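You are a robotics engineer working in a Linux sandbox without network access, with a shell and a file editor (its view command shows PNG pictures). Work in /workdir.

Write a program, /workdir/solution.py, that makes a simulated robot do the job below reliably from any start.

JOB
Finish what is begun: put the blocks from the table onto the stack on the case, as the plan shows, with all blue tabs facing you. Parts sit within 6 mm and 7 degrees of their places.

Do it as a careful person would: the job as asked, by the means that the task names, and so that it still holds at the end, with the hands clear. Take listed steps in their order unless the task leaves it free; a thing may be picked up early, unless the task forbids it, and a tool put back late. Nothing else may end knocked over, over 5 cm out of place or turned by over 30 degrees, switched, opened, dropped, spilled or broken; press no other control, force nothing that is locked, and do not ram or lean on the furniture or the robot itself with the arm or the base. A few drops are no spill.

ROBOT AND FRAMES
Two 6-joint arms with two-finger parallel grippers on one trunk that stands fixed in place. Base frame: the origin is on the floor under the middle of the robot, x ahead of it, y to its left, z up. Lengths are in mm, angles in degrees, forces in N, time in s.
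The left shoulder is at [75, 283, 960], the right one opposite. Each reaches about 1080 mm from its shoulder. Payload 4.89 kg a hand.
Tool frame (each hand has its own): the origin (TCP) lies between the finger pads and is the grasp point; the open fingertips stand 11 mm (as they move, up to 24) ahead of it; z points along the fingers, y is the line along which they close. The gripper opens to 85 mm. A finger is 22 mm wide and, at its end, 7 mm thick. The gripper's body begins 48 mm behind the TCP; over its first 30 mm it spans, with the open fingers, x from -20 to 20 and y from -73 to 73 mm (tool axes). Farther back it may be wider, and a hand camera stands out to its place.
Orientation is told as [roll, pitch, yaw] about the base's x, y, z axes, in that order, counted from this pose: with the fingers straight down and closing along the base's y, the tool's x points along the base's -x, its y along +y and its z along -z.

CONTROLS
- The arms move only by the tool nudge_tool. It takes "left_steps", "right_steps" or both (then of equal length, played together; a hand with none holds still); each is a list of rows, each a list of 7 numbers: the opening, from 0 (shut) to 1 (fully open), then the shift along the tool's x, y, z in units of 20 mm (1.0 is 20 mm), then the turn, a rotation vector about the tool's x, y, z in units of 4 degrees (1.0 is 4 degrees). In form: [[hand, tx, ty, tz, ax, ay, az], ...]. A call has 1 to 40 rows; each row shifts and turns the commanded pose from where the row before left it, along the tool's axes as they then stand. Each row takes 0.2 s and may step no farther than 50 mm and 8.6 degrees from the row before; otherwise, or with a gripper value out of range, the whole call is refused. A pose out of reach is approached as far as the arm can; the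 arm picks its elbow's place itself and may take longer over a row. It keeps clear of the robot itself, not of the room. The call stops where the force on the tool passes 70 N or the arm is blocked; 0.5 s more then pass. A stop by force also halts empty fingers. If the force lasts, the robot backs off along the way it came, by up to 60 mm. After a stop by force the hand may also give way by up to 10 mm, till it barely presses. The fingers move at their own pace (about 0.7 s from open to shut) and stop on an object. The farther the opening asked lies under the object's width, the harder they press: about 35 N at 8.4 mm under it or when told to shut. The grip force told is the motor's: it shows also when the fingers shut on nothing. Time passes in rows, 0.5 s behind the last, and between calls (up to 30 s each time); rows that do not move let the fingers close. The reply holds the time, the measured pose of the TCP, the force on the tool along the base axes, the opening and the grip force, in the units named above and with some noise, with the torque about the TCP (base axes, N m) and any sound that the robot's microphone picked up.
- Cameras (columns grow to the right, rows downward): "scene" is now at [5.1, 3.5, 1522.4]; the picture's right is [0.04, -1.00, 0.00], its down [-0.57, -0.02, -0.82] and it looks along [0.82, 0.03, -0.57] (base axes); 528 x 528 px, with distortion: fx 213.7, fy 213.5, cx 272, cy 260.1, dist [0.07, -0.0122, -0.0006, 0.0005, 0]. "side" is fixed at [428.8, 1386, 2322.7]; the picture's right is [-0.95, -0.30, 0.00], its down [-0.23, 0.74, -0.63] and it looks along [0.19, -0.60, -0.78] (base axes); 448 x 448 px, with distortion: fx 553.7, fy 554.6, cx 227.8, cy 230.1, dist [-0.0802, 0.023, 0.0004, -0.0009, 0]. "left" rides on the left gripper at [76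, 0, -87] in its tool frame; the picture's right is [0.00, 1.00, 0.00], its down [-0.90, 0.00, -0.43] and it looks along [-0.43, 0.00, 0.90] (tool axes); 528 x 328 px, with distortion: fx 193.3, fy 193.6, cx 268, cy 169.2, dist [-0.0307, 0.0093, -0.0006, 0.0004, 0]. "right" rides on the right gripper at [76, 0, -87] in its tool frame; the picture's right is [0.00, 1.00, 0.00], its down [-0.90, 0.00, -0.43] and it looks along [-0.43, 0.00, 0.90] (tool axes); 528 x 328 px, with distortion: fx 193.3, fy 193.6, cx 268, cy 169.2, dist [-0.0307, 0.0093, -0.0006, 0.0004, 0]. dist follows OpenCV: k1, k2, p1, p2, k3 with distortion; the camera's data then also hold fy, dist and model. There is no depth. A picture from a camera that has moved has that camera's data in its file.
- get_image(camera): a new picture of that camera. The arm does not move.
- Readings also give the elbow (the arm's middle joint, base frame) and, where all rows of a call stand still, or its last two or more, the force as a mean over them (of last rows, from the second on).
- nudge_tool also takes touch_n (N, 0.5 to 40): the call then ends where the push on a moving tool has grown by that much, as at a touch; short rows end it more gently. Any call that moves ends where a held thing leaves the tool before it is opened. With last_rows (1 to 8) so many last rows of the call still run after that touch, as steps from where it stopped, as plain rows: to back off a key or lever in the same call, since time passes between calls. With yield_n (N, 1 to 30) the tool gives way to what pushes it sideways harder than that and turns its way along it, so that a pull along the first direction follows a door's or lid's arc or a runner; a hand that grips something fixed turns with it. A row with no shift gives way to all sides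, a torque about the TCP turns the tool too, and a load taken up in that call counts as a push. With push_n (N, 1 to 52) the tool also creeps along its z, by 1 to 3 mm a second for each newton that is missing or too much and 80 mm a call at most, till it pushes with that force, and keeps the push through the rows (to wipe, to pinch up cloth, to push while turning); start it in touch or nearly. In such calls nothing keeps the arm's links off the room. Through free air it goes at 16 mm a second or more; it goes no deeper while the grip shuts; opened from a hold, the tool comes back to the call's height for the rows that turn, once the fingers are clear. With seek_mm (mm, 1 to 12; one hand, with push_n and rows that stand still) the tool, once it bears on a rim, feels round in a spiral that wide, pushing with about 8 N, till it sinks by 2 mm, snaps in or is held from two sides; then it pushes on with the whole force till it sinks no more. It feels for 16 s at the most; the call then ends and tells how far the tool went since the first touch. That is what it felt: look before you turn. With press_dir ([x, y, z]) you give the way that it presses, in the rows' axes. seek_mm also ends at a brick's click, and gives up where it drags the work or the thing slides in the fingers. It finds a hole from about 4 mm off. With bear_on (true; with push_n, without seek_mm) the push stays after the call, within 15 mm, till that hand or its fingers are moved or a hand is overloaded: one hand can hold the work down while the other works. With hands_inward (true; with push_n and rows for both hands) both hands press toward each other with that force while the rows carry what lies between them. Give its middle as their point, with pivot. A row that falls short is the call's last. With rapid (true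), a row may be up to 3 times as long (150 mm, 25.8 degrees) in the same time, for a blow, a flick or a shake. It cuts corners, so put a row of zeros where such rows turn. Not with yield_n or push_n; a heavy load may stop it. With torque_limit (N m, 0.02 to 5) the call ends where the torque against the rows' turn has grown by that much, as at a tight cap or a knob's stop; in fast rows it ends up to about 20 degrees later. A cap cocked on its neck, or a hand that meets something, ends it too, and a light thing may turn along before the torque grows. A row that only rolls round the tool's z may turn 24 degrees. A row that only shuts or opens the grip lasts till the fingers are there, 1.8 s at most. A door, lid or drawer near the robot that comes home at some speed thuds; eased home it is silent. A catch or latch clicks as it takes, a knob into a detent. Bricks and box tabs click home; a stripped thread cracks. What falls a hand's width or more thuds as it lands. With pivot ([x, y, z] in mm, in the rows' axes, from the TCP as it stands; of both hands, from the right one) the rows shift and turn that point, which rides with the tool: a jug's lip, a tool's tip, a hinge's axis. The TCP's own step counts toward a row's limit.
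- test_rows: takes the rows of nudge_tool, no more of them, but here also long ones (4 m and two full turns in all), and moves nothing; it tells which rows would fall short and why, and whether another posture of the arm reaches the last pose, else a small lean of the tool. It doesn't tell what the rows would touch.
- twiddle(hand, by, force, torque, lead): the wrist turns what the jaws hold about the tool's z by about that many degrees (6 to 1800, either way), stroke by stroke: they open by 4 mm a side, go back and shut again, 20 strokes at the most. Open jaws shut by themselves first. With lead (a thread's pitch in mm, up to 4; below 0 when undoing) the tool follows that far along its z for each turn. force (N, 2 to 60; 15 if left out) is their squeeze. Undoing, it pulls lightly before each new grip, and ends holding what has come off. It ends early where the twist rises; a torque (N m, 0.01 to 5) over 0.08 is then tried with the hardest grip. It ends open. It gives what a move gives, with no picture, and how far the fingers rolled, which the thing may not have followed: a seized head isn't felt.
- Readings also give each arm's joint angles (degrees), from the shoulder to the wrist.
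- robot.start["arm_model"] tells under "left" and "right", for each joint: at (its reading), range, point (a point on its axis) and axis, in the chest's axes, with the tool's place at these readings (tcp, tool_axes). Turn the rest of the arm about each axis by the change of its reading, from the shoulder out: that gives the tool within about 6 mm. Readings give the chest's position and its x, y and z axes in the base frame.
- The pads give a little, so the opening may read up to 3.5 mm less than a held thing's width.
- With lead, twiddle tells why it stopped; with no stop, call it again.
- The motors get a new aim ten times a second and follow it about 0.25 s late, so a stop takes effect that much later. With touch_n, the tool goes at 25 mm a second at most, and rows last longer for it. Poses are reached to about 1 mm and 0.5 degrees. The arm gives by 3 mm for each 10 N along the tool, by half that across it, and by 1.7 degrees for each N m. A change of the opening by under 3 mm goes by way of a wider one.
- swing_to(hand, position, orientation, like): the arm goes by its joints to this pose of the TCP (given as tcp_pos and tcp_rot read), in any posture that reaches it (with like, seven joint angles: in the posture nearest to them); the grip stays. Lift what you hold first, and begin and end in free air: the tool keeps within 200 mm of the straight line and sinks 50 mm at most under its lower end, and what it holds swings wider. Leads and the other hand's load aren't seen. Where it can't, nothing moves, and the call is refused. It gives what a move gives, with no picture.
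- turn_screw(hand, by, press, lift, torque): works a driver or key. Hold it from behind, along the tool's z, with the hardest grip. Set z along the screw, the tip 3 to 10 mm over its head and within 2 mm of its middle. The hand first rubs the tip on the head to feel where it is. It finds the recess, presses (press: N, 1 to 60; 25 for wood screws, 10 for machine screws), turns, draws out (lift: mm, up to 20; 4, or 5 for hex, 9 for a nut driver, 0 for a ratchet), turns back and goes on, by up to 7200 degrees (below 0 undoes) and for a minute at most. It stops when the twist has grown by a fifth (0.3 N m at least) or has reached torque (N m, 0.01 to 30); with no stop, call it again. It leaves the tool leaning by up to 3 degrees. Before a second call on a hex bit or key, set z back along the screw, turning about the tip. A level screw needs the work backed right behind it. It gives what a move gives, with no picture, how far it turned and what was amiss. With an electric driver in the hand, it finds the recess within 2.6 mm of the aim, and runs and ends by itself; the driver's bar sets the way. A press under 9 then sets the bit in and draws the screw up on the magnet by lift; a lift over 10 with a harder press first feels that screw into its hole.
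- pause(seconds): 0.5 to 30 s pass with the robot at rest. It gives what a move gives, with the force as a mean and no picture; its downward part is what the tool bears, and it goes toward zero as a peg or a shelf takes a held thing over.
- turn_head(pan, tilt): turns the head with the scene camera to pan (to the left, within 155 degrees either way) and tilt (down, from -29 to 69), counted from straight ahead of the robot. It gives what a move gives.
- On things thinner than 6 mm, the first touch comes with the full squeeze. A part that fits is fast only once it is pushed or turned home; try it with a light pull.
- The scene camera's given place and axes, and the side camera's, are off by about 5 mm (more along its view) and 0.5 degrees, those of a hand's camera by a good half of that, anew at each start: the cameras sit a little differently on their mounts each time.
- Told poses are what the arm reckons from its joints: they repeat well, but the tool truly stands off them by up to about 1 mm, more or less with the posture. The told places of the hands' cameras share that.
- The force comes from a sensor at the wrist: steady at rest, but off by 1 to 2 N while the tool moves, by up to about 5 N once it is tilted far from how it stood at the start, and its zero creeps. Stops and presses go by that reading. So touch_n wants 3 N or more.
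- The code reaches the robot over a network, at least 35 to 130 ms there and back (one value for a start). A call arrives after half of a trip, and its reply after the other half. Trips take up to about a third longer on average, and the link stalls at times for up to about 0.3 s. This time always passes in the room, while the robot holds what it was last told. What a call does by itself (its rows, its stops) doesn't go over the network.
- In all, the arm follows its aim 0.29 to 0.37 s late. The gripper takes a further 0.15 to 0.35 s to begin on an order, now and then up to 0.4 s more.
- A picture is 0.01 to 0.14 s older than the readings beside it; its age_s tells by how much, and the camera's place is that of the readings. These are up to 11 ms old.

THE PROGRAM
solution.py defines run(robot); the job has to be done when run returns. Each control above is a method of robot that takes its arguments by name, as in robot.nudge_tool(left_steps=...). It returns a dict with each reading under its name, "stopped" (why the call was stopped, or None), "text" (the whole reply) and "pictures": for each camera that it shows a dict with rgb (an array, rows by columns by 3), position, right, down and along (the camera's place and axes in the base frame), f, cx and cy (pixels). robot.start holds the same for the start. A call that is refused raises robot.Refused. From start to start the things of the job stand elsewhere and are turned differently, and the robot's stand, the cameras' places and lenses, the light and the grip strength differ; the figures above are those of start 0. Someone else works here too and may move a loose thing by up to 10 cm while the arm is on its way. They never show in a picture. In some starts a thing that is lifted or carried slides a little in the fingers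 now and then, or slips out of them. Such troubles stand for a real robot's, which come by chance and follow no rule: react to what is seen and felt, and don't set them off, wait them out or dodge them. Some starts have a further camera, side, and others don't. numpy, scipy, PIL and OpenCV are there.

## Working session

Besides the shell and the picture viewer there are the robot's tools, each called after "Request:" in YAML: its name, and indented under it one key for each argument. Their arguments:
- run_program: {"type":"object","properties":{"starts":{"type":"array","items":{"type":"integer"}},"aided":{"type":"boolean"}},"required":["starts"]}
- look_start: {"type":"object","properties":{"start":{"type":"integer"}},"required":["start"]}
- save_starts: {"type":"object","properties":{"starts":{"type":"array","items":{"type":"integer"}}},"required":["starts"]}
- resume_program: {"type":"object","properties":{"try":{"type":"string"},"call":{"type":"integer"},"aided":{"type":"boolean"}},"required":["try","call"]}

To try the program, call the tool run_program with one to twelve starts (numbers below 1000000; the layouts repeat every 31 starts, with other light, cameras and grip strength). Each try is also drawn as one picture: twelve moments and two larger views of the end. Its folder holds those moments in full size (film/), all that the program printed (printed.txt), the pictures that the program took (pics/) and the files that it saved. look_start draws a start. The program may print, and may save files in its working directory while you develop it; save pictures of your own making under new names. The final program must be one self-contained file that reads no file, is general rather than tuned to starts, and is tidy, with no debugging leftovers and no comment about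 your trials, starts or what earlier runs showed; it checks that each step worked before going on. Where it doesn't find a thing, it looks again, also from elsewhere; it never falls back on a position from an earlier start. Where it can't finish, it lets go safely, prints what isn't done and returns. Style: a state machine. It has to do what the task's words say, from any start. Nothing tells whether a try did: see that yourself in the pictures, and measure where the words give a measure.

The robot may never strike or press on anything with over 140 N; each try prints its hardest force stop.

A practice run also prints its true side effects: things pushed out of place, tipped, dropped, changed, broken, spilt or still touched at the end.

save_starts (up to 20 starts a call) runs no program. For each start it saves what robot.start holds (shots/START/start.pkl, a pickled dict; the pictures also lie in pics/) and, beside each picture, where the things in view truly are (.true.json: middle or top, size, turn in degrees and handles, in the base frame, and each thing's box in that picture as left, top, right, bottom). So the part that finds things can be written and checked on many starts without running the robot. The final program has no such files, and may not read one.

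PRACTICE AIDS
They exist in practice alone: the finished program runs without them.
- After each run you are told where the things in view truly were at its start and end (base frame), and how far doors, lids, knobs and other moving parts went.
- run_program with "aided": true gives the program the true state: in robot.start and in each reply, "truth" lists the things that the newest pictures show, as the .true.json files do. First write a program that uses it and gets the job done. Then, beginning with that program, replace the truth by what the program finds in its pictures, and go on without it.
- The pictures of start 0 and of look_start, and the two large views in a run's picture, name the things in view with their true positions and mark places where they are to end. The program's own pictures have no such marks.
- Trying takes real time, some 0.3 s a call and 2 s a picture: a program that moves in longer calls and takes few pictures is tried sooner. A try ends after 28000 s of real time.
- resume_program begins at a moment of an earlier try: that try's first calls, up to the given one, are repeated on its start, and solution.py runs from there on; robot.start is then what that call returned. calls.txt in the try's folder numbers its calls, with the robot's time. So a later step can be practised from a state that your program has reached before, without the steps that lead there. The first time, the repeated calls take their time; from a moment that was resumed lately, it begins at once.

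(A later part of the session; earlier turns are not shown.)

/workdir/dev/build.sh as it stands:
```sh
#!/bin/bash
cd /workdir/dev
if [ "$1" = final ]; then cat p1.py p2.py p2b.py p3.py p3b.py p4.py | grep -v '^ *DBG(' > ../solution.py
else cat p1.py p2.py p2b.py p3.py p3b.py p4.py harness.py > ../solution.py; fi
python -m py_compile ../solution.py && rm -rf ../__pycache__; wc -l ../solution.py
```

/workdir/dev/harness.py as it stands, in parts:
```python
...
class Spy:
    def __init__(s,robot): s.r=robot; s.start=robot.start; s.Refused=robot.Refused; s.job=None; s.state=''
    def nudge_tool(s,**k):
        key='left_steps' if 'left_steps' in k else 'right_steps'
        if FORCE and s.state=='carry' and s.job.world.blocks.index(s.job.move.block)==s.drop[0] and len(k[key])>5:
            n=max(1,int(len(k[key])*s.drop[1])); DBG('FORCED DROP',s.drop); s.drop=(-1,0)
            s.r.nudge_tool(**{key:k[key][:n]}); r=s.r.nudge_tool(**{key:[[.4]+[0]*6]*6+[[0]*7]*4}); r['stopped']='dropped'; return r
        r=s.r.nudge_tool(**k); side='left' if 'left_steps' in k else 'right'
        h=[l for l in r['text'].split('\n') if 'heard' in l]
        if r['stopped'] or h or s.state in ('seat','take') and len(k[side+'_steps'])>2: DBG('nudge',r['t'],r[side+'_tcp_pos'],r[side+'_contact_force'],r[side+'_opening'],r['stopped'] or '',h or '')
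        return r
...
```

Request:
run_program:
  starts: [961000,961001,961002,961003,961004,961005,961006,961007,961008,961009]

```text
start 961000: the program ran to its end; ended at 672 s after 428 calls; force stops 0; side effects: none; picture: runs/037_start961000/film.png
truly, at the start (base frame, mm): square block middle [793.0, -13.0, 857.0], turned -90.0 degrees; l-shaped block middle [794.0, 81.0, 857.0], turned -90.0 degrees; l-shaped block middle [794.0, 193.0, 857.0], turned -90.0 degrees; zigzag block middle [834.0, 654.0, 765.0], turned 75.0 degrees; zigzag block middle [872.0, 361.0, 765.0], turned -180.0 degrees; t-shaped block middle [677.0, 437.0, 765.0], turned -26.0 degrees; l-shaped block middle [829.0, 490.0, 765.0], turned -92.0 degrees; t-shaped block middle [780.0, -245.0, 765.0], turned 161.0 degrees; l-shaped block middle [1013.0, -28.0, 765.0], turned -40.0 degrees; straight block middle [659.0, -208.0, 765.0], turned 63.0 degrees; small aluminium case middle [793.0, 100.0, 780.0], turned -90.0 degrees
truly, at the end (base frame, mm): square block middle [794.0, -14.0, 857.0], turned -90.0 degrees; l-shaped block middle [793.0, 82.0, 857.0], turned -90.0 degrees; l-shaped block middle [794.0, 194.0, 857.0], turned -90.0 degrees; zigzag block middle [792.0, 175.0, 913.0], turned -90.0 degrees; zigzag block middle [792.0, 100.0, 913.0], turned -90.0 degrees; t-shaped block middle [794.0, 22.0, 913.0], turned -90.0 degrees; l-shaped block middle [795.0, 214.0, 913.0], turned -90.0 degrees; t-shaped block middle [792.0, -16.0, 950.0], turned -90.0 degrees; l-shaped block middle [794.0, 41.0, 968.0], turned -89.0 degrees; straight block middle [794.0, 173.0, 987.0], turned -91.0 degrees
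The stack stands as the plan shows.

start 961001: the program ran to its end; ended at 786 s after 482 calls; force stops 0; side effects: none; picture: runs/037_start961001/film.png
truly, at the start (base frame, mm): square block middle [793.0, -63.0, 857.0], turned -90.0 degrees; l-shaped block middle [794.0, 31.0, 857.0], turned -90.0 degrees; l-shaped block middle [794.0, 143.0, 857.0], turned -90.0 degrees; zigzag block middle [725.0, 307.0, 765.0], turned -83.0 degrees; zigzag block middle [932.0, 301.0, 765.0], turned -81.0 degrees; t-shaped block middle [746.0, 480.0, 765.0], turned 54.0 degrees; l-shaped block middle [933.0, 499.0, 765.0], turned -77.0 degrees; t-shaped block middle [813.0, -221.0, 765.0], turned 167.0 degrees; l-shaped block middle [991.0, -237.0, 765.0], turned -178.0 degrees; straight block middle [683.0, -350.0, 765.0], turned 50.0 degrees
truly, at the end (base frame, mm): square block middle [794.0, -63.0, 857.0], turned -90.0 degrees; l-shaped block middle [794.0, 32.0, 857.0], turned -90.0 degrees; l-shaped block middle [794.0, 144.0, 857.0], turned -90.0 degrees; zigzag block middle [794.0, 128.0, 913.0], turned -91.0 degrees; zigzag block middle [792.0, 52.0, 913.0], turned -90.0 degrees; t-shaped block middle [794.0, -25.0, 913.0], turned -90.0 degrees; l-shaped block middle [795.0, 165.0, 913.0], turned -90.0 degrees; t-shaped block middle [793.0, -63.0, 950.0], turned -90.0 degrees; l-shaped block middle [794.0, -5.0, 968.0], turned -90.0 degrees; straight block middle [796.0, 127.0, 987.0], turned -90.0 degrees
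carry: the right arm did not arrive (stopped in row 33 (right hand): the held thing left the tool; the commanded pose is now the measured one)
the orange block of column 2, row 5 has slipped out of the fingers
The stack stands as the plan shows.

start 961002: the program ran to its end; ended at 649 s after 413 calls; force stops 0; side effects: none; picture: runs/037_start961002/film.png
truly, at the start (base frame, mm): square block middle [793.0, -313.0, 857.0], turned -90.0 degrees; l-shaped block middle [793.0, -219.0, 857.0], turned -90.0 degrees; l-shaped block middle [793.0, -107.0, 857.0], turned -90.0 degrees; zigzag block middle [885.0, 113.0, 765.0], turned 64.0 degrees; zigzag block middle [753.0, 318.0, 765.0], turned 27.0 degrees; t-shaped block middle [740.0, 163.0, 765.0], turned -168.0 degrees; l-shaped block middle [919.0, 280.0, 765.0], turned 117.0 degrees; t-shaped block middle [849.0, -549.0, 765.0], turned -120.0 degrees; l-shaped block middle [1037.0, -366.0, 765.0], turned 75.0 degrees; straight block middle [669.0, -538.0, 765.0], turned 87.0 degrees; small aluminium case middle [793.0, -200.0, 780.0], turned -90.0 degrees
truly, at the end (base frame, mm): square block middle [793.0, -313.0, 857.0], turned -90.0 degrees; l-shaped block middle [794.0, -218.0, 857.0], turned -89.0 degrees; l-shaped block middle [793.0, -106.0, 857.0], turned -90.0 degrees; zigzag block middle [794.0, -123.0, 913.0], turned -89.0 degrees; zigzag block middle [794.0, -198.0, 913.0], turned -89.0 degrees; t-shaped block middle [796.0, -275.0, 913.0], turned -89.0 degrees; l-shaped block middle [793.0, -85.0, 913.0], turned -89.0 degrees; t-shaped block middle [792.0, -314.0, 950.0], turned -90.0 degrees; l-shaped block middle [795.0, -256.0, 968.0], turned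 -89.0 degrees; straight block middle [795.0, -124.0, 987.0], turned -90.0 degrees
The stack stands as the plan shows.

start 961003: the program ran to its end; ended at 697 s after 445 calls; force stops 0; side effects: none; picture: runs/037_start961003/film.png
truly, at the start (base frame, mm): square block middle [793.0, -113.0, 857.0], turned -90.0 degrees; l-shaped block middle [793.0, -19.0, 857.0], turned -90.0 degrees; l-shaped block middle [794.0, 93.0, 857.0], turned -90.0 degrees; zigzag block middle [775.0, 289.0, 765.0], turned 90.0 degrees; zigzag block middle [1007.0, -49.0, 765.0], turned -50.0 degrees; t-shaped block middle [918.0, 285.0, 765.0], turned -9.0 degrees; l-shaped block middle [821.0, 505.0, 765.0], turned -151.0 degrees; t-shaped block middle [808.0, -328.0, 765.0], turned -96.0 degrees; l-shaped block middle [713.0, -469.0, 765.0], turned 26.0 degrees; straight block middle [647.0, -302.0, 765.0], turned -75.0 degrees; small aluminium case middle [793.0, 0.0, 780.0], turned -90.0 degrees
truly, at the end (base frame, mm): square block middle [794.0, -113.0, 857.0], turned -90.0 degrees; l-shaped block middle [794.0, -18.0, 857.0], turned -90.0 degrees; l-shaped block middle [794.0, 94.0, 857.0], turned -90.0 degrees; zigzag block middle [794.0, 76.0, 913.0], turned -90.0 degrees; zigzag block middle [794.0, 1.0, 913.0], turned -89.0 degrees; t-shaped block middle [795.0, -76.0, 913.0], turned -90.0 degrees; l-shaped block middle [794.0, 114.0, 913.0], turned -90.0 degrees; t-shaped block middle [793.0, -114.0, 950.0], turned -90.0 degrees; l-shaped block middle [795.0, -56.0, 968.0], turned -89.0 degrees; straight block middle [796.0, 75.0, 987.0], turned -90.0 degrees
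the pink block of column 1, row 3 has slid in the fingers
The stack stands as the plan shows.

start 961004: the program ran to its end; ended at 587 s after 384 calls; force stops 0; side effects: none; picture: runs/037_start961004/film.png
truly, at the start (base frame, mm): square block middle [793.0, -213.0, 857.0], turned -90.0 degrees; l-shaped block middle [793.0, -119.0, 857.0], turned -90.0 degrees; l-shaped block middle [793.0, -7.0, 857.0], turned -90.0 degrees; zigzag block middle [702.0, 172.0, 765.0], turned -165.0 degrees; zigzag block middle [854.0, 190.0, 765.0], turned -48.0 degrees; t-shaped block middle [669.0, 336.0, 765.0], turned 172.0 degrees; l-shaped block middle [914.0, 410.0, 765.0], turned 165.0 degrees; t-shaped block middle [959.0, -372.0, 765.0], turned 178.0 degrees; l-shaped block middle [770.0, -465.0, 765.0], turned 52.0 degrees; straight block middle [642.0, -239.0, 765.0], turned 81.0 degrees; small aluminium case middle [793.0, -100.0, 780.0], turned -90.0 degrees
truly, at the end (base frame, mm): square block middle [794.0, -214.0, 857.0], turned -90.0 degrees; l-shaped block middle [794.0, -118.0, 857.0], turned -90.0 degrees; l-shaped block middle [793.0, -6.0, 857.0], turned -90.0 degrees; zigzag block middle [794.0, -24.0, 913.0], turned -90.0 degrees; zigzag block middle [793.0, -98.0, 913.0], turned -90.0 degrees; t-shaped block middle [794.0, -175.0, 913.0], turned -90.0 degrees; l-shaped block middle [795.0, 14.0, 913.0], turned -90.0 degrees; t-shaped block middle [794.0, -215.0, 950.0], turned -91.0 degrees; l-shaped block middle [796.0, -157.0, 968.0], turned -87.0 degrees; straight block middle [796.0, -25.0, 987.0], turned -91.0 degrees
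The stack stands as the plan shows.

start 961005: the program ran to its end; ended at 553 s after 256 calls; force stops 0; side effects: none; picture: runs/037_start961005/film.png
truly, at the start (base frame, mm): square block middle [793.0, -113.0, 857.0], turned -90.0 degrees; l-shaped block middle [793.0, -19.0, 857.0], turned -90.0 degrees; l-shaped block middle [794.0, 93.0, 857.0], turned -90.0 degrees; zigzag block middle [702.0, 316.0, 765.0], turned 86.0 degrees; zigzag block middle [899.0, 281.0, 765.0], turned -114.0 degrees; t-shaped block middle [747.0, 444.0, 765.0], turned -76.0 degrees; l-shaped block middle [884.0, 414.0, 765.0], turned -175.0 degrees; t-shaped block middle [800.0, -278.0, 765.0], turned 125.0 degrees; l-shaped block middle [940.0, -437.0, 765.0], turned -4.0 degrees; straight block middle [668.0, -309.0, 765.0], turned -79.0 degrees
truly, at the end (base frame, mm): square block middle [793.0, -113.0, 857.0], turned -90.0 degrees; l-shaped block middle [794.0, -19.0, 857.0], turned -90.0 degrees; l-shaped block middle [794.0, 93.0, 857.0], turned -90.0 degrees; zigzag block middle [702.0, 316.0, 765.0], turned 86.0 degrees; zigzag block middle [794.0, 1.0, 913.0], turned -90.0 degrees; t-shaped block middle [706.0, -36.0, 845.0], turned -98.0 degrees; l-shaped block middle [884.0, 414.0, 765.0], turned -175.0 degrees; t-shaped block middle [800.0, -278.0, 765.0], turned 125.0 degrees; l-shaped block middle [940.0, -437.0, 765.0], turned -4.0 degrees; straight block middle [668.0, -309.0, 765.0], turned -79.0 degrees
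carry: the left arm did not arrive (stopped in row 24 (left hand): the held thing left the tool; the commanded pose is now the measured one)
the white block of column 6, row 3 has slipped out of the fingers
approach: the white block of column 6, row 3 is not where it was
approach: the white block of column 6, row 3 is not where it was
approach: the white block of column 6, row 3 is not where it was
Not done: the white block of column 6, row 3 is not on the stack; the yellow block of column 2, row 3 is not on the stack; the pink block of column 1, row 3 is not on the stack; the teal block of column 8, row 4 is not on the stack; the red block of column 6, row 5 is not on the stack; the orange block of column 2, row 5 is not on the stack

start 961006: the program ran to its end; ended at 656 s after 406 calls; force stops 0; side effects: none; picture: runs/037_start961006/film.png
truly, at the start (base frame, mm): square block middle [793.0, -63.0, 857.0], turned -90.0 degrees; l-shaped block middle [794.0, 31.0, 857.0], turned -90.0 degrees; l-shaped block middle [794.0, 143.0, 857.0], turned -90.0 degrees; zigzag block middle [690.0, 313.0, 765.0], turned -66.0 degrees; zigzag block middle [893.0, 315.0, 765.0], turned -110.0 degrees; t-shaped block middle [740.0, 455.0, 765.0], turned -11.0 degrees; l-shaped block middle [882.0, 463.0, 765.0], turned -124.0 degrees; t-shaped block middle [799.0, -263.0, 765.0], turned -140.0 degrees; l-shaped block middle [1035.0, -224.0, 765.0], turned 78.0 degrees; straight block middle [648.0, -360.0, 765.0], turned 83.0 degrees; small aluminium case middle [793.0, 50.0, 780.0], turned -90.0 degrees
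truly, at the end (base frame, mm): square block middle [794.0, -63.0, 857.0], turned -90.0 degrees; l-shaped block middle [793.0, 33.0, 857.0], turned -90.0 degrees; l-shaped block middle [794.0, 145.0, 857.0], turned -90.0 degrees; zigzag block middle [794.0, 129.0, 913.0], turned -91.0 degrees; zigzag block middle [793.0, 53.0, 913.0], turned -90.0 degrees; t-shaped block middle [792.0, -23.0, 913.0], turned -91.0 degrees; l-shaped block middle [795.0, 166.0, 913.0], turned -91.0 degrees; t-shaped block middle [793.0, -62.0, 950.0], turned -91.0 degrees; l-shaped block middle [793.0, -4.0, 968.0], turned -90.0 degrees; straight block middle [795.0, 128.0, 987.0], turned -90.0 degrees
The stack stands as the plan shows.

start 961007: the program ran to its end; ended at 616 s after 420 calls; force stops 0; side effects: none; picture: runs/037_start961007/film.png
truly, at the start (base frame, mm): square block middle [793.0, -213.0, 857.0], turned -90.0 degrees; l-shaped block middle [793.0, -119.0, 857.0], turned -90.0 degrees; l-shaped block middle [793.0, -7.0, 857.0], turned -90.0 degrees; zigzag block middle [702.0, 169.0, 765.0], turned -137.0 degrees; zigzag block middle [911.0, 181.0, 765.0], turned 170.0 degrees; t-shaped block middle [752.0, 295.0, 765.0], turned 98.0 degrees; l-shaped block middle [903.0, 340.0, 765.0], turned -68.0 degrees; t-shaped block middle [762.0, -373.0, 765.0], turned -36.0 degrees; l-shaped block middle [1032.0, -398.0, 765.0], turned -71.0 degrees; straight block middle [785.0, -534.0, 765.0], turned 174.0 degrees
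truly, at the end (base frame, mm): square block middle [794.0, -214.0, 857.0], turned -90.0 degrees; l-shaped block middle [794.0, -119.0, 857.0], turned -90.0 degrees; l-shaped block middle [794.0, -7.0, 857.0], turned -90.0 degrees; zigzag block middle [794.0, -24.0, 913.0], turned -90.0 degrees; zigzag block middle [793.0, -99.0, 913.0], turned -90.0 degrees; t-shaped block middle [794.0, -177.0, 913.0], turned -91.0 degrees; l-shaped block middle [794.0, 13.0, 913.0], turned -90.0 degrees; t-shaped block middle [791.0, -214.0, 950.0], turned -90.0 degrees; l-shaped block middle [794.0, -157.0, 968.0], turned -90.0 degrees; straight block middle [794.0, -26.0, 987.0], turned -89.0 degrees
The stack stands as the plan shows.

start 961008: the program ran to its end; ended at 616 s after 407 calls; force stops 0; side effects: none; picture: runs/037_start961008/film.png
truly, at the start (base frame, mm): square block middle [843.0, -163.0, 857.0], turned -90.0 degrees; l-shaped block middle [843.0, -69.0, 857.0], turned -90.0 degrees; l-shaped block middle [844.0, 43.0, 857.0], turned -90.0 degrees; zigzag block middle [780.0, 214.0, 765.0], turned -107.0 degrees; zigzag block middle [927.0, 220.0, 765.0], turned -80.0 degrees; t-shaped block middle [817.0, 459.0, 765.0], turned 71.0 degrees; l-shaped block middle [936.0, 347.0, 765.0], turned -91.0 degrees; t-shaped block middle [871.0, -477.0, 765.0], turned 116.0 degrees; l-shaped block middle [1070.0, -263.0, 765.0], turned 10.0 degrees; straight block middle [716.0, -328.0, 765.0], turned -54.0 degrees
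truly, at the end (base frame, mm): square block middle [843.0, -163.0, 857.0], turned -90.0 degrees; l-shaped block middle [843.0, -68.0, 857.0], turned -90.0 degrees; l-shaped block middle [844.0, 43.0, 857.0], turned -90.0 degrees; zigzag block middle [844.0, 27.0, 913.0], turned -90.0 degrees; zigzag block middle [844.0, -49.0, 913.0], turned -90.0 degrees; t-shaped block middle [843.0, -125.0, 913.0], turned -90.0 degrees; l-shaped block middle [844.0, 64.0, 913.0], turned -90.0 degrees; t-shaped block middle [841.0, -163.0, 950.0], turned -90.0 degrees; l-shaped block middle [844.0, -105.0, 968.0], turned -89.0 degrees; straight block middle [845.0, 26.0, 987.0], turned -89.0 degrees
The stack stands as the plan shows.

start 961009: the program ran to its end; ended at 648 s after 424 calls; force stops 0; side effects: none; picture: runs/037_start961009/film.png
truly, at the start (base frame, mm): square block middle [793.0, -113.0, 857.0], turned -90.0 degrees; l-shaped block middle [793.0, -19.0, 857.0], turned -90.0 degrees; l-shaped block middle [794.0, 93.0, 857.0], turned -90.0 degrees; zigzag block middle [678.0, 283.0, 765.0], turned -92.0 degrees; zigzag block middle [853.0, 267.0, 765.0], turned -66.0 degrees; t-shaped block middle [737.0, 408.0, 765.0], turned 50.0 degrees; l-shaped block middle [920.0, 382.0, 765.0], turned 92.0 degrees; t-shaped block middle [727.0, -378.0, 765.0], turned 11.0 degrees; l-shaped block middle [949.0, -430.0, 765.0], turned -46.0 degrees; straight block middle [817.0, -259.0, 765.0], turned 8.0 degrees; small aluminium case middle [793.0, 0.0, 780.0], turned -90.0 degrees
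truly, at the end (base frame, mm): square block middle [794.0, -113.0, 857.0], turned -90.0 degrees; l-shaped block middle [794.0, -17.0, 857.0], turned -90.0 degrees; l-shaped block middle [794.0, 94.0, 857.0], turned -90.0 degrees; zigzag block middle [795.0, 78.0, 913.0], turned -91.0 degrees; zigzag block middle [794.0, 2.0, 913.0], turned -90.0 degrees; t-shaped block middle [794.0, -74.0, 913.0], turned -89.0 degrees; l-shaped block middle [795.0, 115.0, 913.0], turned -90.0 degrees; t-shaped block middle [792.0, -113.0, 950.0], turned -89.0 degrees; l-shaped block middle [795.0, -55.0, 968.0], turned -89.0 degrees; straight block middle [795.0, 76.0, 987.0], turned -91.0 degrees
The stack stands as the plan shows.
```

```bash
cd /workdir; ls runs/037_start961005/pics | grep -v json | tr '\n' ' ' | sed 's/.png//g'; echo; sed -n 72,96p runs/037_start961005/calls.txt | sed 's/nudge_tool/n/' | tr '\n' ';'; sed -n 20,100p dev/p2.py
```

```text
000_left 000_right 000_scene 005_left 008_left 012_left 015_left 019_left 024_right 027_right 031_right 034_right 038_right 044_left 054_left 059_left 064_left 073_left 095_left 099_left 108_left 117_left 120_left 123_left 127_left 130_left 135_right 138_right 141_right 145_right 148_right 153_left 159_left 162_left 165_left 168_left 173_right 176_right 179_right 183_right 188_left 193_left 196_left 200_left 203_left 206_left 210_right 214_right 217_right 220_right 223_right 228_left 233_left 236_left 240_left 243_left 246_left 250_right 253_right 256_right 260_right 263_right 268_left 271_left 274_left 277_left 281_right 285_right 288_right 291_right 
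72 131.8 s n;73 132.8 s n;74 134.2 s n;75 136.2 s n;76 138.1 s n;77 139.1 s n;78 139.2 s get_image;79 144.5 s n;80 145.5 s n;81 145.5 s get_image;82 147.1 s n;83 149.6 s n;84 151.6 s n;85 152.8 s n;86 154.7 s n;87 155.9 s n;88 156.9 s n;89 156.9 s get_image;90 164.1 s n;91 165.3 s n;92 167.3 s n;93 169.2 s n;94 173.4 s n;95 174.4 s n;96 174.5 s get_image;FAINT = 0.025

# By so many pixels an outline may seem swollen, through blur or dark gaps around it.
SWELLING = 0.8

# Points spread evenly over the unit square.
SCATTER = np.outer(np.arange(700), [0.7548777, 0.5698403]) % 1

# The rounded finger pads, as the boxes that give the same outline in the hand camera.
PAD_HALF = (9.75, 3.5, 18.5)
PAD_ASIDE = -1.4
PAD_INSET = 0.4


def finger_outlines(opening):
    """Corners of the convex parts of the fingers that the hand camera sees."""
    tip, inner = fingertip(opening), opening / 2
    parts = [(11.5, [(inner, tip), (inner + 7.5, tip), (inner, tip - 40), (inner + 7.5, tip - 40)]),
             (10.5, [(inner + 7, tip - 9), (inner + 14, tip - 12), (inner + 16, tip - 42),
                     (inner + 2, tip - 42)]),
             (14.0, [(inner, tip - 41), (inner + 14, tip - 41), (21, -72), (8, -72)]),
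             (13.5, [(inner + 8, tip - 41), (inner + 31, tip - 44), (inner + 34, tip - 52),
                     (70, -72), (20, -72)]),
             (19.5, [(0, -50), (24, -50), (24, -72), (0, -72)])]
    return [np.array([(x, side * y, z) for y, z in outline for x in (-half, half)])
            for half, outline in parts for side in (-1, 1)]


class View:
    """A picture of a hand camera, with the place it was taken from."""

    def __init__(self, picture, tool, opening, mount, gains):
        self.raw = cv2.GaussianBlur(np.asarray(picture["rgb"], np.float32) / 255, (0, 0), 0.6)
        self.focal = np.array([picture["f"], picture.get("fy", picture["f"])])
        self.centre = np.array([picture["cx"], picture["cy"]])
        self.lens = np.array(picture.get("dist", np.zeros(5)), float)
        self.tool, self.opening = tool, opening
        self.set_mount(mount)
        self.set_gains(gains)

    def set_gains(self, gains):
        self.rgb = self.raw * np.float32(gains)
        hue, saturation, value = cv2.split(cv2.cvtColor(self.rgb, cv2.COLOR_RGB2HSV))
        # Shade makes colours deeper and warm ones redder; that is taken out.
        shade = 0.7 - value
        self.hsv = hue + 16 * shade * (hue < 70), saturation - 0.3 * shade, value
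        self.shares = {}

    def set_mount(self, mount):
        self.pose = self.tool @ mount
        self.eye = self.pose[:3, 3]
        self.usable = np.ones(self.raw.shape[:2], np.float32)
        for outline in finger_outlines(self.opening):
            self.hide(apply(self.tool, outline))

    def hide(self, corners):
        """Leave the part of the picture that these points span out of account."""
        if ((corners - self.eye) @ self.pose[:3, 2]).min() > 10:
            hull = cv2.convexHull(self.project(corners).round().astype(np.int32))
            cv2.fillConvexPoly(self.usable, hull, 0)

    def project(self, points):
        local = (points - self.eye) @ self.pose[:3, :3]
        x, y = np.clip(local[:, :2] / np.maximum(local[:, 2:], 1e-3), -3, 3).T
        k1, k2, p1, p2, k3 = self.lens
        r2 = np.minimum(x * x + y * y, 3.5)
        gain = 1 + r2 * (k1 + r2 * (k2 + r2 * k3))
        return np.c_[x * gain + 2 * p1 * x * y + p2 * (r2 + 2 * x * x),
                     y * gain + 2 * p2 * x * y + p1 * (r2 + 2 * y * y)] * self.focal + self.centre

    def flatten(self, pixels):
        """Pixels as points one unit ahead of an ideal camera."""
        bent = ((pixels - self.centre) / self.focal).reshape(-1, 1, 2)
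        return cv2.undistortPoints(bent, np.eye(3), self.lens)[:, 0]

    def rays(self, flat):
        return unit(np.c_[flat, np.ones(len(flat))]) @ self.pose[:3, :3].T

    def share(self, colour):
        """For each pixel, from 0 to 1, how well it has this colour."""
        if colour not in self.shares:
```

View /workdir/runs/037_start961005/film.png

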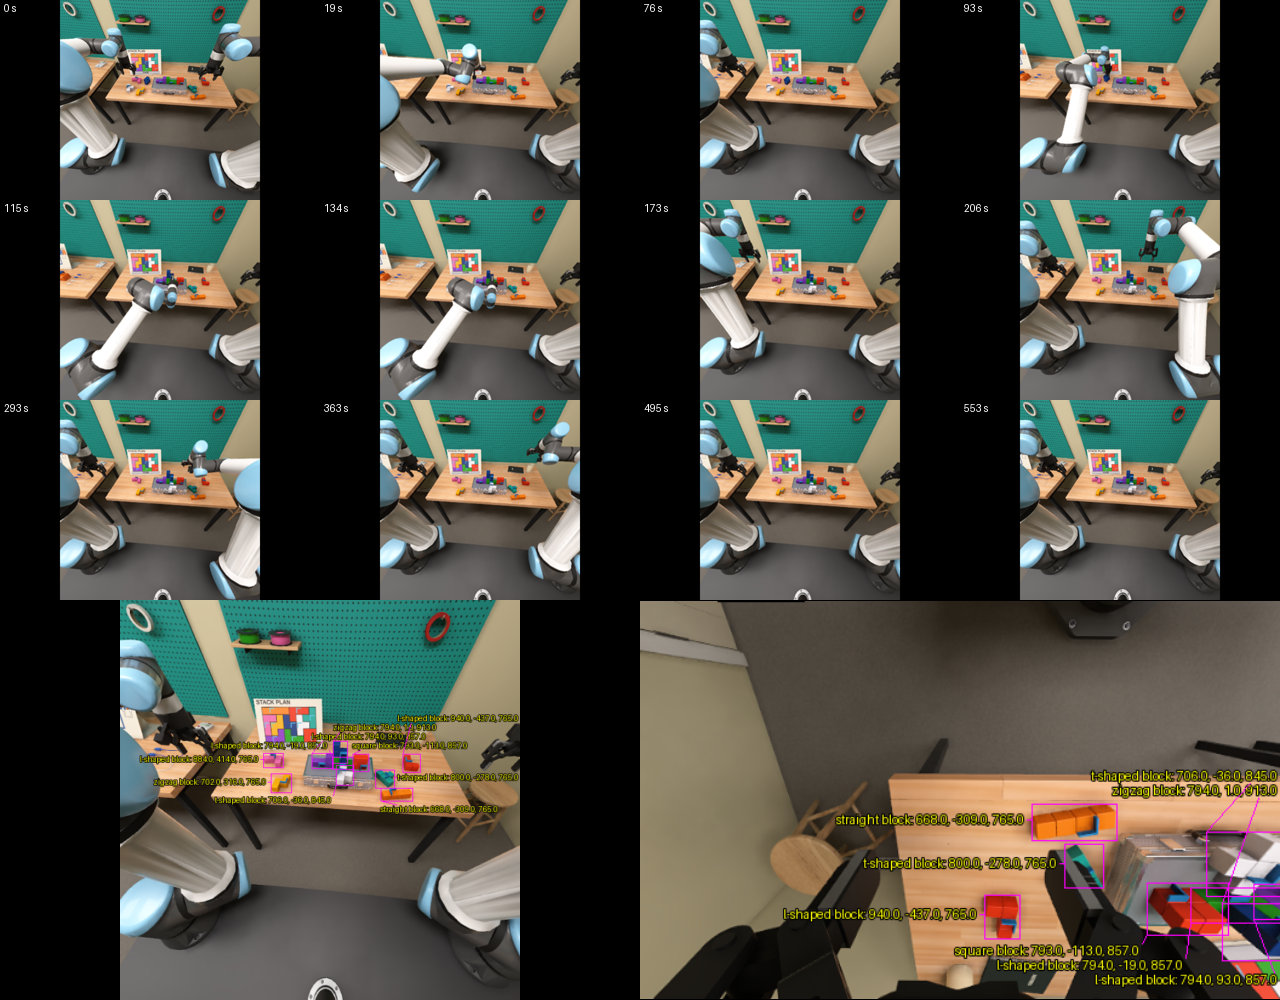

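```bash
cd /workdir; python - <<'E'
import cv2,numpy as np,glob
ims=[cv2.imread(f'runs/037_start961005/pics/{n}.png') for n in ('108_left','127_left','130_left','153_left','145_right','188_left')]
cv2.imwrite('view/a.png',np.vstack([np.hstack(ims[i:i+2]) for i in (0,2,4)]))
E
sed -n 100,112p dev/p2.py; grep -n -A14 'def seen' dev/p2.py; dev/build.sh
```

```text
        if colour not in self.shares:
            hue, saturation, value = self.hsv
            if colour == "finger":
                margins = [(0.45 - value) / 0.15]
            else:
                first, last, pale, vivid, dark = PALETTE[colour]
                off = np.abs((hue - (first + last) / 2 + 180) % 360 - 180)
                margins = [((last - first) / 2 - off) / 5, (saturation - pale) / 0.14,
                           (vivid - saturation) / 0.14, (value - dark) / 0.05]
            self.shares[colour] = np.prod(np.clip(np.array(margins) + 0.5, 0, 1), 0, np.float32)
        return self.shares[colour]


203:    def seen(self, view, pose, others, rays):
204-        """The colour that each ray meets ("" for none, "other" for other boxes), and how far."""
205-        hit, depth = (self.solid.at(pose) + others).first_hit(view.eye, rays)
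206-        return np.r_[self.colours, ["other"] * len(others), [""]][hit], depth
207-
208-    def outline(self, view, pose, others):
209-        """The edges that a picture should show at this pose, or None."""
210-        point, radius = apply(pose, self.edges[:, :3]), self.edges[:, 9:10]
211-        one, two = self.edges[:, 3:6] @ pose[:3, :3].T, self.edges[:, 6:9] @ pose[:3, :3].T
212-        ray = unit(point - view.eye)
213-        facing = -np.c_[(ray * one).sum(1), (ray * two).sum(1)]
214-        crease = facing.min(1) > 0.03
215-        across = unit(np.cross(ray, np.cross(one, two)))
216-        across *= np.sign((across * (one + two)).sum(1, keepdims=True) + 1e-9)
217-        point += radius * np.where(crease[:, None], (one + two) / np.sqrt(2), across)
1784 ../solution.py
```

View /workdir/view/a.png

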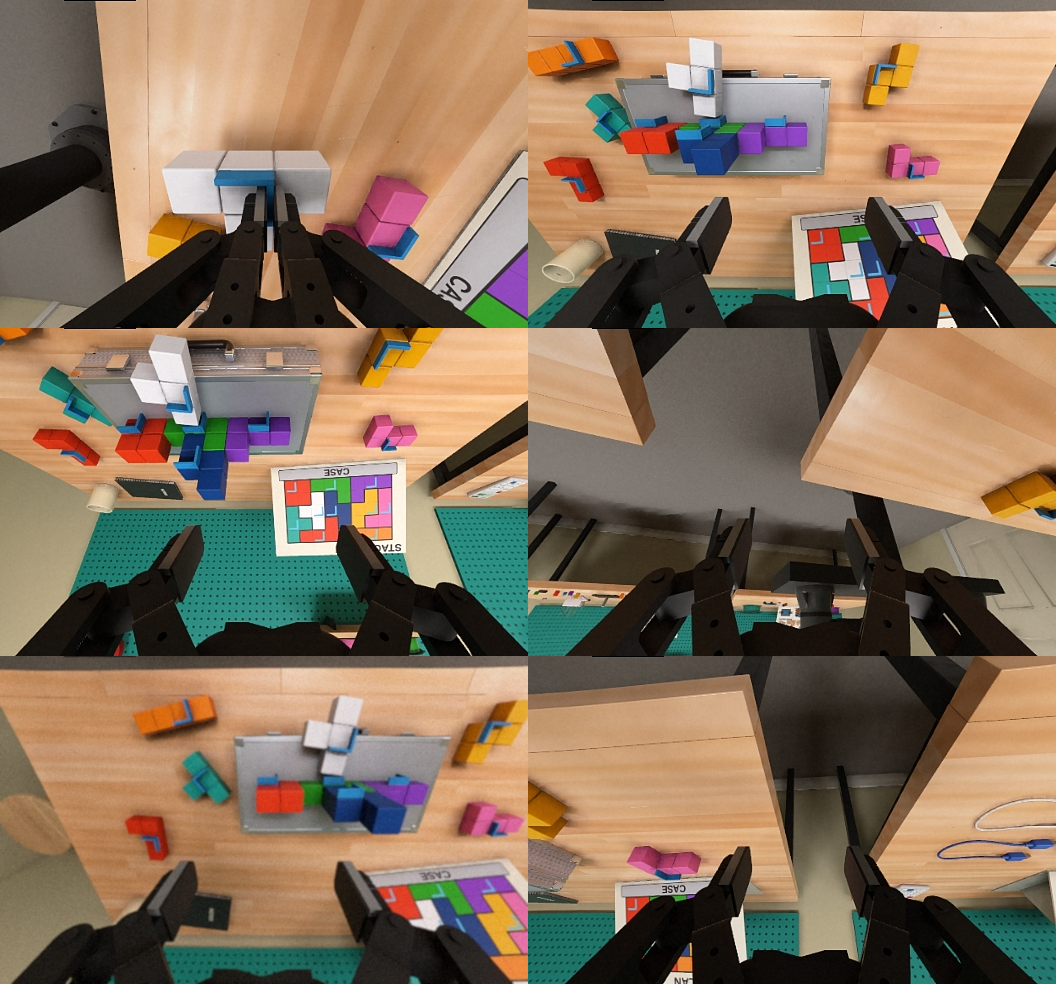

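Request:
resume_program:
  try: "037_start961005"
  call: 93
  aided: true

```text
start 961005: the program ran to its end; ended at 625 s after 195 calls; force stops 0; side effects: none; picture: runs/038_start961005/film.png
truly, at the start (base frame, mm): square block middle [793.0, -113.0, 857.0], turned -90.0 degrees; l-shaped block middle [793.0, -19.0, 857.0], turned -90.0 degrees; l-shaped block middle [794.0, 93.0, 857.0], turned -90.0 degrees; zigzag block middle [702.0, 316.0, 765.0], turned 86.0 degrees; zigzag block middle [899.0, 281.0, 765.0], turned -114.0 degrees; t-shaped block middle [747.0, 444.0, 765.0], turned -76.0 degrees; l-shaped block middle [884.0, 414.0, 765.0], turned -175.0 degrees; t-shaped block middle [800.0, -278.0, 765.0], turned 125.0 degrees; l-shaped block middle [940.0, -437.0, 765.0], turned -4.0 degrees; straight block middle [668.0, -309.0, 765.0], turned -79.0 degrees
truly, at the end (base frame, mm): square block middle [793.0, -113.0, 857.0], turned -90.0 degrees; l-shaped block middle [794.0, -19.0, 857.0], turned -90.0 degrees; l-shaped block middle [794.0, 93.0, 857.0], turned -90.0 degrees; zigzag block middle [702.0, 316.0, 765.0], turned 86.0 degrees; zigzag block middle [794.0, 1.0, 913.0], turned -90.0 degrees; t-shaped block middle [706.0, -36.0, 845.0], turned -98.0 degrees; l-shaped block middle [884.0, 414.0, 765.0], turned -175.0 degrees; t-shaped block middle [800.0, -278.0, 765.0], turned 125.0 degrees; l-shaped block middle [940.0, -437.0, 765.0], turned -4.0 degrees; straight block middle [668.0, -309.0, 765.0], turned -79.0 degrees
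approach: the white block of column 6, row 3 is not where it was
approach: the white block of column 6, row 3 is not where it was
approach: the white block of column 6, row 3 is not where it was
Not done: the white block of column 6, row 3 is not on the stack; the yellow block of column 2, row 3 is not o
```

```bash
cd /workdir; cp dev/final_036.py solution.py; grep -E 'white|truth-belief' runs/038_start961005/out.txt | cut -c1-110 | head -30
```

```text
    check white [-2.1 -1.3  0.2 -0.  -3.1  0. ] 0.16
    find white 60 0.45
    find white 60 0.45
    find white 60 0.45
    find white 1 0.42
    find white 60 0.47
    find white 60 0.52
    find white 60 0.52
approach t=278.2 white left 62.0
    pic 18 truth-belief [ 215.6 -279.1  -33.8] -175.0 0
    sight white [-10.1   0.3 -16.   -0.  -14.5  -0. ] 0.15
!! approach: the white block of column 6, row 3 is not where it was
recover t=312.3 white left 62.0
    check white [-3.5  0.2 -1.1  0.   4.   0. ] 0.18
    find white 60 0.45
    find white 60 0.49
    find white 60 0.49
approach t=356.4 white left 62.0
    pic 29 truth-belief [ 232.1 -277.9  -17.2] -175.0 0
    sight white [  1.7   0.8   0.2 -11.2  -8.4   1.5] 0.33
!! approach: the white block of column 6, row 3 is not where it was
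recover t=394.8 white left 62.0
    check white [-1.  -0.5  0.8  0.  -4.1  0. ] 0.13
    find white 60 0.5
    find white 60 0.54
    find white 60 0.54
    find white 1 0.38
    find white 60 0.46
    find white 60 0.51
    find white 60 0.51
```

```bash
cd /workdir; ls dev; wc -l solution.py; cat dev/build.sh; cat dev/p3b*.py
```

```text
aided.py
base0.py
both.sh
build.sh
col.pkl
err.py
final_015.py
final_027.py
final_035.py
final_036.py
harness.py
lay.py
lib.py
mont.py
p1.py
p1_027.py.bak
p2.py
p2b.py
p3.py
p3_027.py.bak
p3b.py
p4.py
p4_027.py.bak
probe.py
probe2.py
probe3.py
probe4.py
probe5.py
t1.py
t10.py
t11.py
t12.py
t13.py
t14.py
t15.py
t16.py
t17.py
t18.py
t19.py
t2.py
t20.py
t21.py
t22.py
t23.py
t24.py
t24b.py
t25.py
t26.py
t27.py
t28.py
t29.py
t3.py
t30.py
t31.py
t32.py
t33.py
t4.py
t40.py
t41.py
t42.py
t43.py
t44.py
t45.py
t5.py
t6.py
t7.py
t8.py
t9.py
truth.py
v1.py
v2.py
v3.py
v4.py
v5.py
v6.py
v7.py
1723 solution.py
#!/bin/bash
cd /workdir/dev
if [ "$1" = final ]; then cat p1.py p2.py p2b.py p3.py p3b.py p4.py | grep -v '^ *DBG(' > ../solution.py
else cat p1.py p2.py p2b.py p3.py p3b.py p4.py harness.py > ../solution.py; fi
python -m py_compile ../solution.py && rm -rf ../__pycache__; wc -l ../solution.py


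# ---------------------------------------------------------------- finding things

UPRIGHT = turn("xz", 90, -90)
ANY_TURN = Rotation.random(700, random_state=0).as_matrix()

# How freely a fit may shift along x, y, z and turn about them.
FREE = [20, 20, 20, 10, 10, 10]
RESTING = [20, 20, 3, 0.05, 0.05, 20]
STANDING = [20, 20, 20, 0.01, 0.01, 10]
UNTURNED = [10, 10, 10, 0.01, 0.01, 0.01]
ALONG_PADS = [10, 0.5, 10, 0.01, 0.01, 0.01]
BETWEEN_PADS = [10, 0.5, 10, 0.01, 15, 0.01]

# Merits of a fit.
SURE = 0.58
GOOD = 0.5
LIKELY = 0.38


def sightings(views, colour, hidden):
    """Where patches of a colour that could be a block lie: (how many pictures agree, view, point).

    What the pictures show of the hidden boxes is left out."""
    found, shares = [], [view.share(colour) * view.usable for view in views]
    for view, share in zip(views, shares):
        pixels = np.argwhere(share > 0.5)
        mask = np.zeros(share.shape, bool)
        if len(pixels):
            rays = view.rays(view.flatten(pixels[:, ::-1]))
            mask[share > 0.5] = hidden.first_hit(view.eye, rays)[0] < 0
        mask = ndimage.binary_opening(mask, np.ones((4, 4)))
        mask |= (view.share("tab") > 0.5) & ndimage.binary_dilation(mask, iterations=10)
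        for pixels in blobs(ndimage.binary_closing(mask, np.ones((7, 7))), 150):
            flat = view.flatten(pixels)
            angles = (1 + (flat * flat).sum(1)) ** -1.5 / view.focal.prod()
            away = np.sqrt(5 * CUBE ** 2 / angles.sum()) * np.linspace(0.5, 1.3, 60)
            points = view.eye + np.outer(away, unit(angles @ view.rays(flat)))
            votes = sum(sample(s, other.project(points)) for other, s in zip(views, shares))
            found.append((votes.max(), view, points[votes > votes.max() - 0.5].mean(0)))
    return sorted(found, key=lambda sighting: -sighting[0])


def find_stack(world, views):
    """Find the stack's frame from its lowest blocks, and tell whether they were found."""
    rots = [turn("z", yaw) @ UPRIGHT for yaw in range(-60, 61, 15)]
    best = Fit(None, 0.3)
    for block in (b for b in world.blocks if b.bottom == 0):
        model = Model.of((block, block.slot))
        poses = [frame(rot, point - rot @ block.middle) @ inv(block.slot)
                 for _, _, point in sightings(views, block.colour, world.board)[:6] for rot in rots]
        best = better(best, model.best_fit(views, poses, world.board, STANDING))
    if best.pose is None:
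        return False
    standing = [b for b in world.blocks if b.model.best_fit(
        views, [best.pose @ b.slot], world.board, STANDING).merit > LIKELY]
    if len(standing) < 2:
        return False
    world.stack = best.pose
    world.level = world.level or world.case_top()
    for block in standing:
        block.stacked, block.pose = True, world.place(block)
    return track_stack(world, views, STANDING)


def track_stack(world, views, freedom=UNTURNED):
    """Fit the standing blocks as one, and tell whether they were found."""
    standing = world.standing()
    if not standing:
        return True
    model = Model.of(*((b, inv(world.stack) @ b.pose) for b in standing))
    stack, support = model.fit(views, world.stack, world.room(*standing).boxes, freedom)
    DBG('track', to_step(inv(world.stack) @ stack), round(support, 2))
    if support > 0.35:
        world.move_stack(stack)
    return support > 0.35


def check_stack(world, views, blocks=None):
    """See which blocks stand in the stack, and note those that are not where they should be."""
    crooked = world.crooked()
    for block in blocks or [b for b in world.blocks if b.stacked or b.pose is None]:
        believed = block.pose if block.stacked else world.place(block)
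        poses = [believed @ frame(turn("y", yaw)) for yaw in (0, -12, 12)]
        pose, merit = refit(world, block, views, poses)
        DBG('check', block.colour, pose is not None and to_step(inv(believed) @ pose), round(merit, 2))
        block.stacked = merit > LIKELY and near(pose, world.place(block), 26, 25)
        if not block.stacked:
            block.pose = None
        elif block in crooked or not near(pose, believed, 3.5, 4):
            block.pose = pose
        else:
            block.pose = believed


def find_gains(world, views):
    """The gains of red, green and blue that make the case's lid grey in a camera's pictures."""
    across = np.linspace(0, max(b.column for b in world.blocks) * PITCH, 15)
    lid = apply(world.stack, [(x, -CUBE / 2, z) for x in across for z in (50, 70)])
    colours = [colour for view in views for colour in sample(view.raw, view.project(lid))
               * sample(view.usable, view.project(lid))[:, None] if colour.min() > 0.2]
    grey = np.median(colours, 0) if len(colours) > 20 else np.ones(3)
    return np.clip(grey.mean() / grey, 0.8, 1.25)


def find_level(world, views):
    """The table's height, roughly, from the blocks that lie on it."""
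    seen = [s for block in world.loose() for s in sightings(views, block.colour, world.board)[:3]]
    heights = [point[2] - CUBE / 2 for votes, _, point in seen if votes > 1.5]
    return np.median(heights or [world.level])


def refit(world, block, views, poses):
    """The best fit of a loose block near these poses; level, unless it clearly leans."""
    others = world.room(block).boxes
    fit = block.model.best_fit(views, poses, others, RESTING)
    if fit.pose is not None:
        leaning = block.model.best_fit(views, [fit.pose], others, FREE)
        if leaning.merit > fit.merit + 0.02 and apart(fit.pose, leaning.pose)[1] > 3:
            return leaning
    return fit


def guesses(world, block, views):
    """Sets of poses that a loose block may have, the commonest first."""
    if block.pose is not None:
        yield [block.pose]
    others = world.room(block).boxes
    seen, rests = sightings(views, block.colour, others), block.rests()

    def likeliest(options):
        options.sort(key=lambda option: -block.model.overlap([option[0]], option[1], others))
        return [pose for _, pose in options[:60]]

    for group in (rests[:1], rests[1:]):
        options, levels = [], (world.level, world.case_top())
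        for (_, view, point), rest, level in itertools.product(seen, group, levels):
            height = apply(block.lying(rest, point, level), block.middle)[2]
            stretch = (height - view.eye[2]) / (point - view.eye)[2]
            spot = view.eye + stretch * (point - view.eye)
            if 0.6 < stretch < 1.4 and world.surface(spot) == level:
                options += [(view, block.lying(turn("z", yaw) @ rest, spot, level))
                            for yaw in range(0, 360, 15)]
        yield likeliest(options)
    aloft = [(view, point) for _, view, point in seen if 0 < point[2] - world.level < 320]
    yield likeliest([(view, frame(rot, point - rot @ block.middle))
                     for view, point in aloft[:4] for rot in ANY_TURN])


def find_block(world, block, views):
    """The pose of a loose block, or None."""
    best = Fit(None, LIKELY)
    for poses in guesses(world, block, views):
        best = better(best, refit(world, block, views, poses))
        DBG('find', block.colour, len(poses), round(best.merit, 2))
        if best.merit > SURE:
            break
    return best.pose


def find_hold(world, arm, view):
    """The pose of the block in a hand; it may have slid or turned between the pads."""
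    block, axes = arm.load, view.tool[:3, :3]
    others, believed = world.room(block).boxes, view.tool @ inv(arm.grasp)
    pads = view.tool @ frame(pos=(0, 0, fingertip(view.opening) - 6))
    poses = [pads @ frame(turn("y", angle), (x, 0, z)) @ inv(pads) @ believed
             for x, z, angle in itertools.product((-7, 0, 7), (-5, 0, 5, 10), range(-30, 31, 10))]
    straight = block.model.best_fit([view], [believed], others, ALONG_PADS, axes)
    turned = better(block.model.best_fit([view], poses, others, BETWEEN_PADS, axes, tries=4),
                    block.model.best_fit([view], [believed], others, BETWEEN_PADS, axes))
    DBG('hold', *[(f.pose is not None and to_step(inv(believed) @ f.pose), round(f.merit, 2)) for f in (straight, turned)])
    if better(straight, turned).merit < LIKELY:
        raise Trouble(f"the {block.name} is not to be seen in the hand")
    doubt = 0.01 + 0.004 * apart(believed, better(straight, turned).pose)[1]
    return turned.pose if turned.merit > straight.merit + doubt else straight.pose


def find_spots(world, views):
    """Points of the table that are well away from its edges and from foreign things."""
    grid = np.mgrid[300:1400:25, -1100:1100:25].astype(float)
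    points = np.c_[grid.reshape(2, -1).T, np.full(grid[0].size, world.level)]
    boxes, wood, looks = world.room().boxes, 0, 0
    for view in views:
        pixels, rays = view.project(points), unit(points - view.eye)
        shown = sample(view.usable, pixels) * (boxes.first_hit(view.eye, rays)[0] < 0)
        wood, looks = wood + shown * sample(view.share("wood"), pixels), looks + shown
    table = (wood > 0.4 * looks) | (boxes.distance(points) < np.where(looks > 0.5, 20, 70))
    margin = ndimage.distance_transform_edt(table.reshape(grid[0].shape), 25)
    labels, _ = ndimage.label(margin >= 100)
    return grid[:, labels == np.bincount(labels.ravel(), minlength=2)[1:].argmax() + 1].T
```

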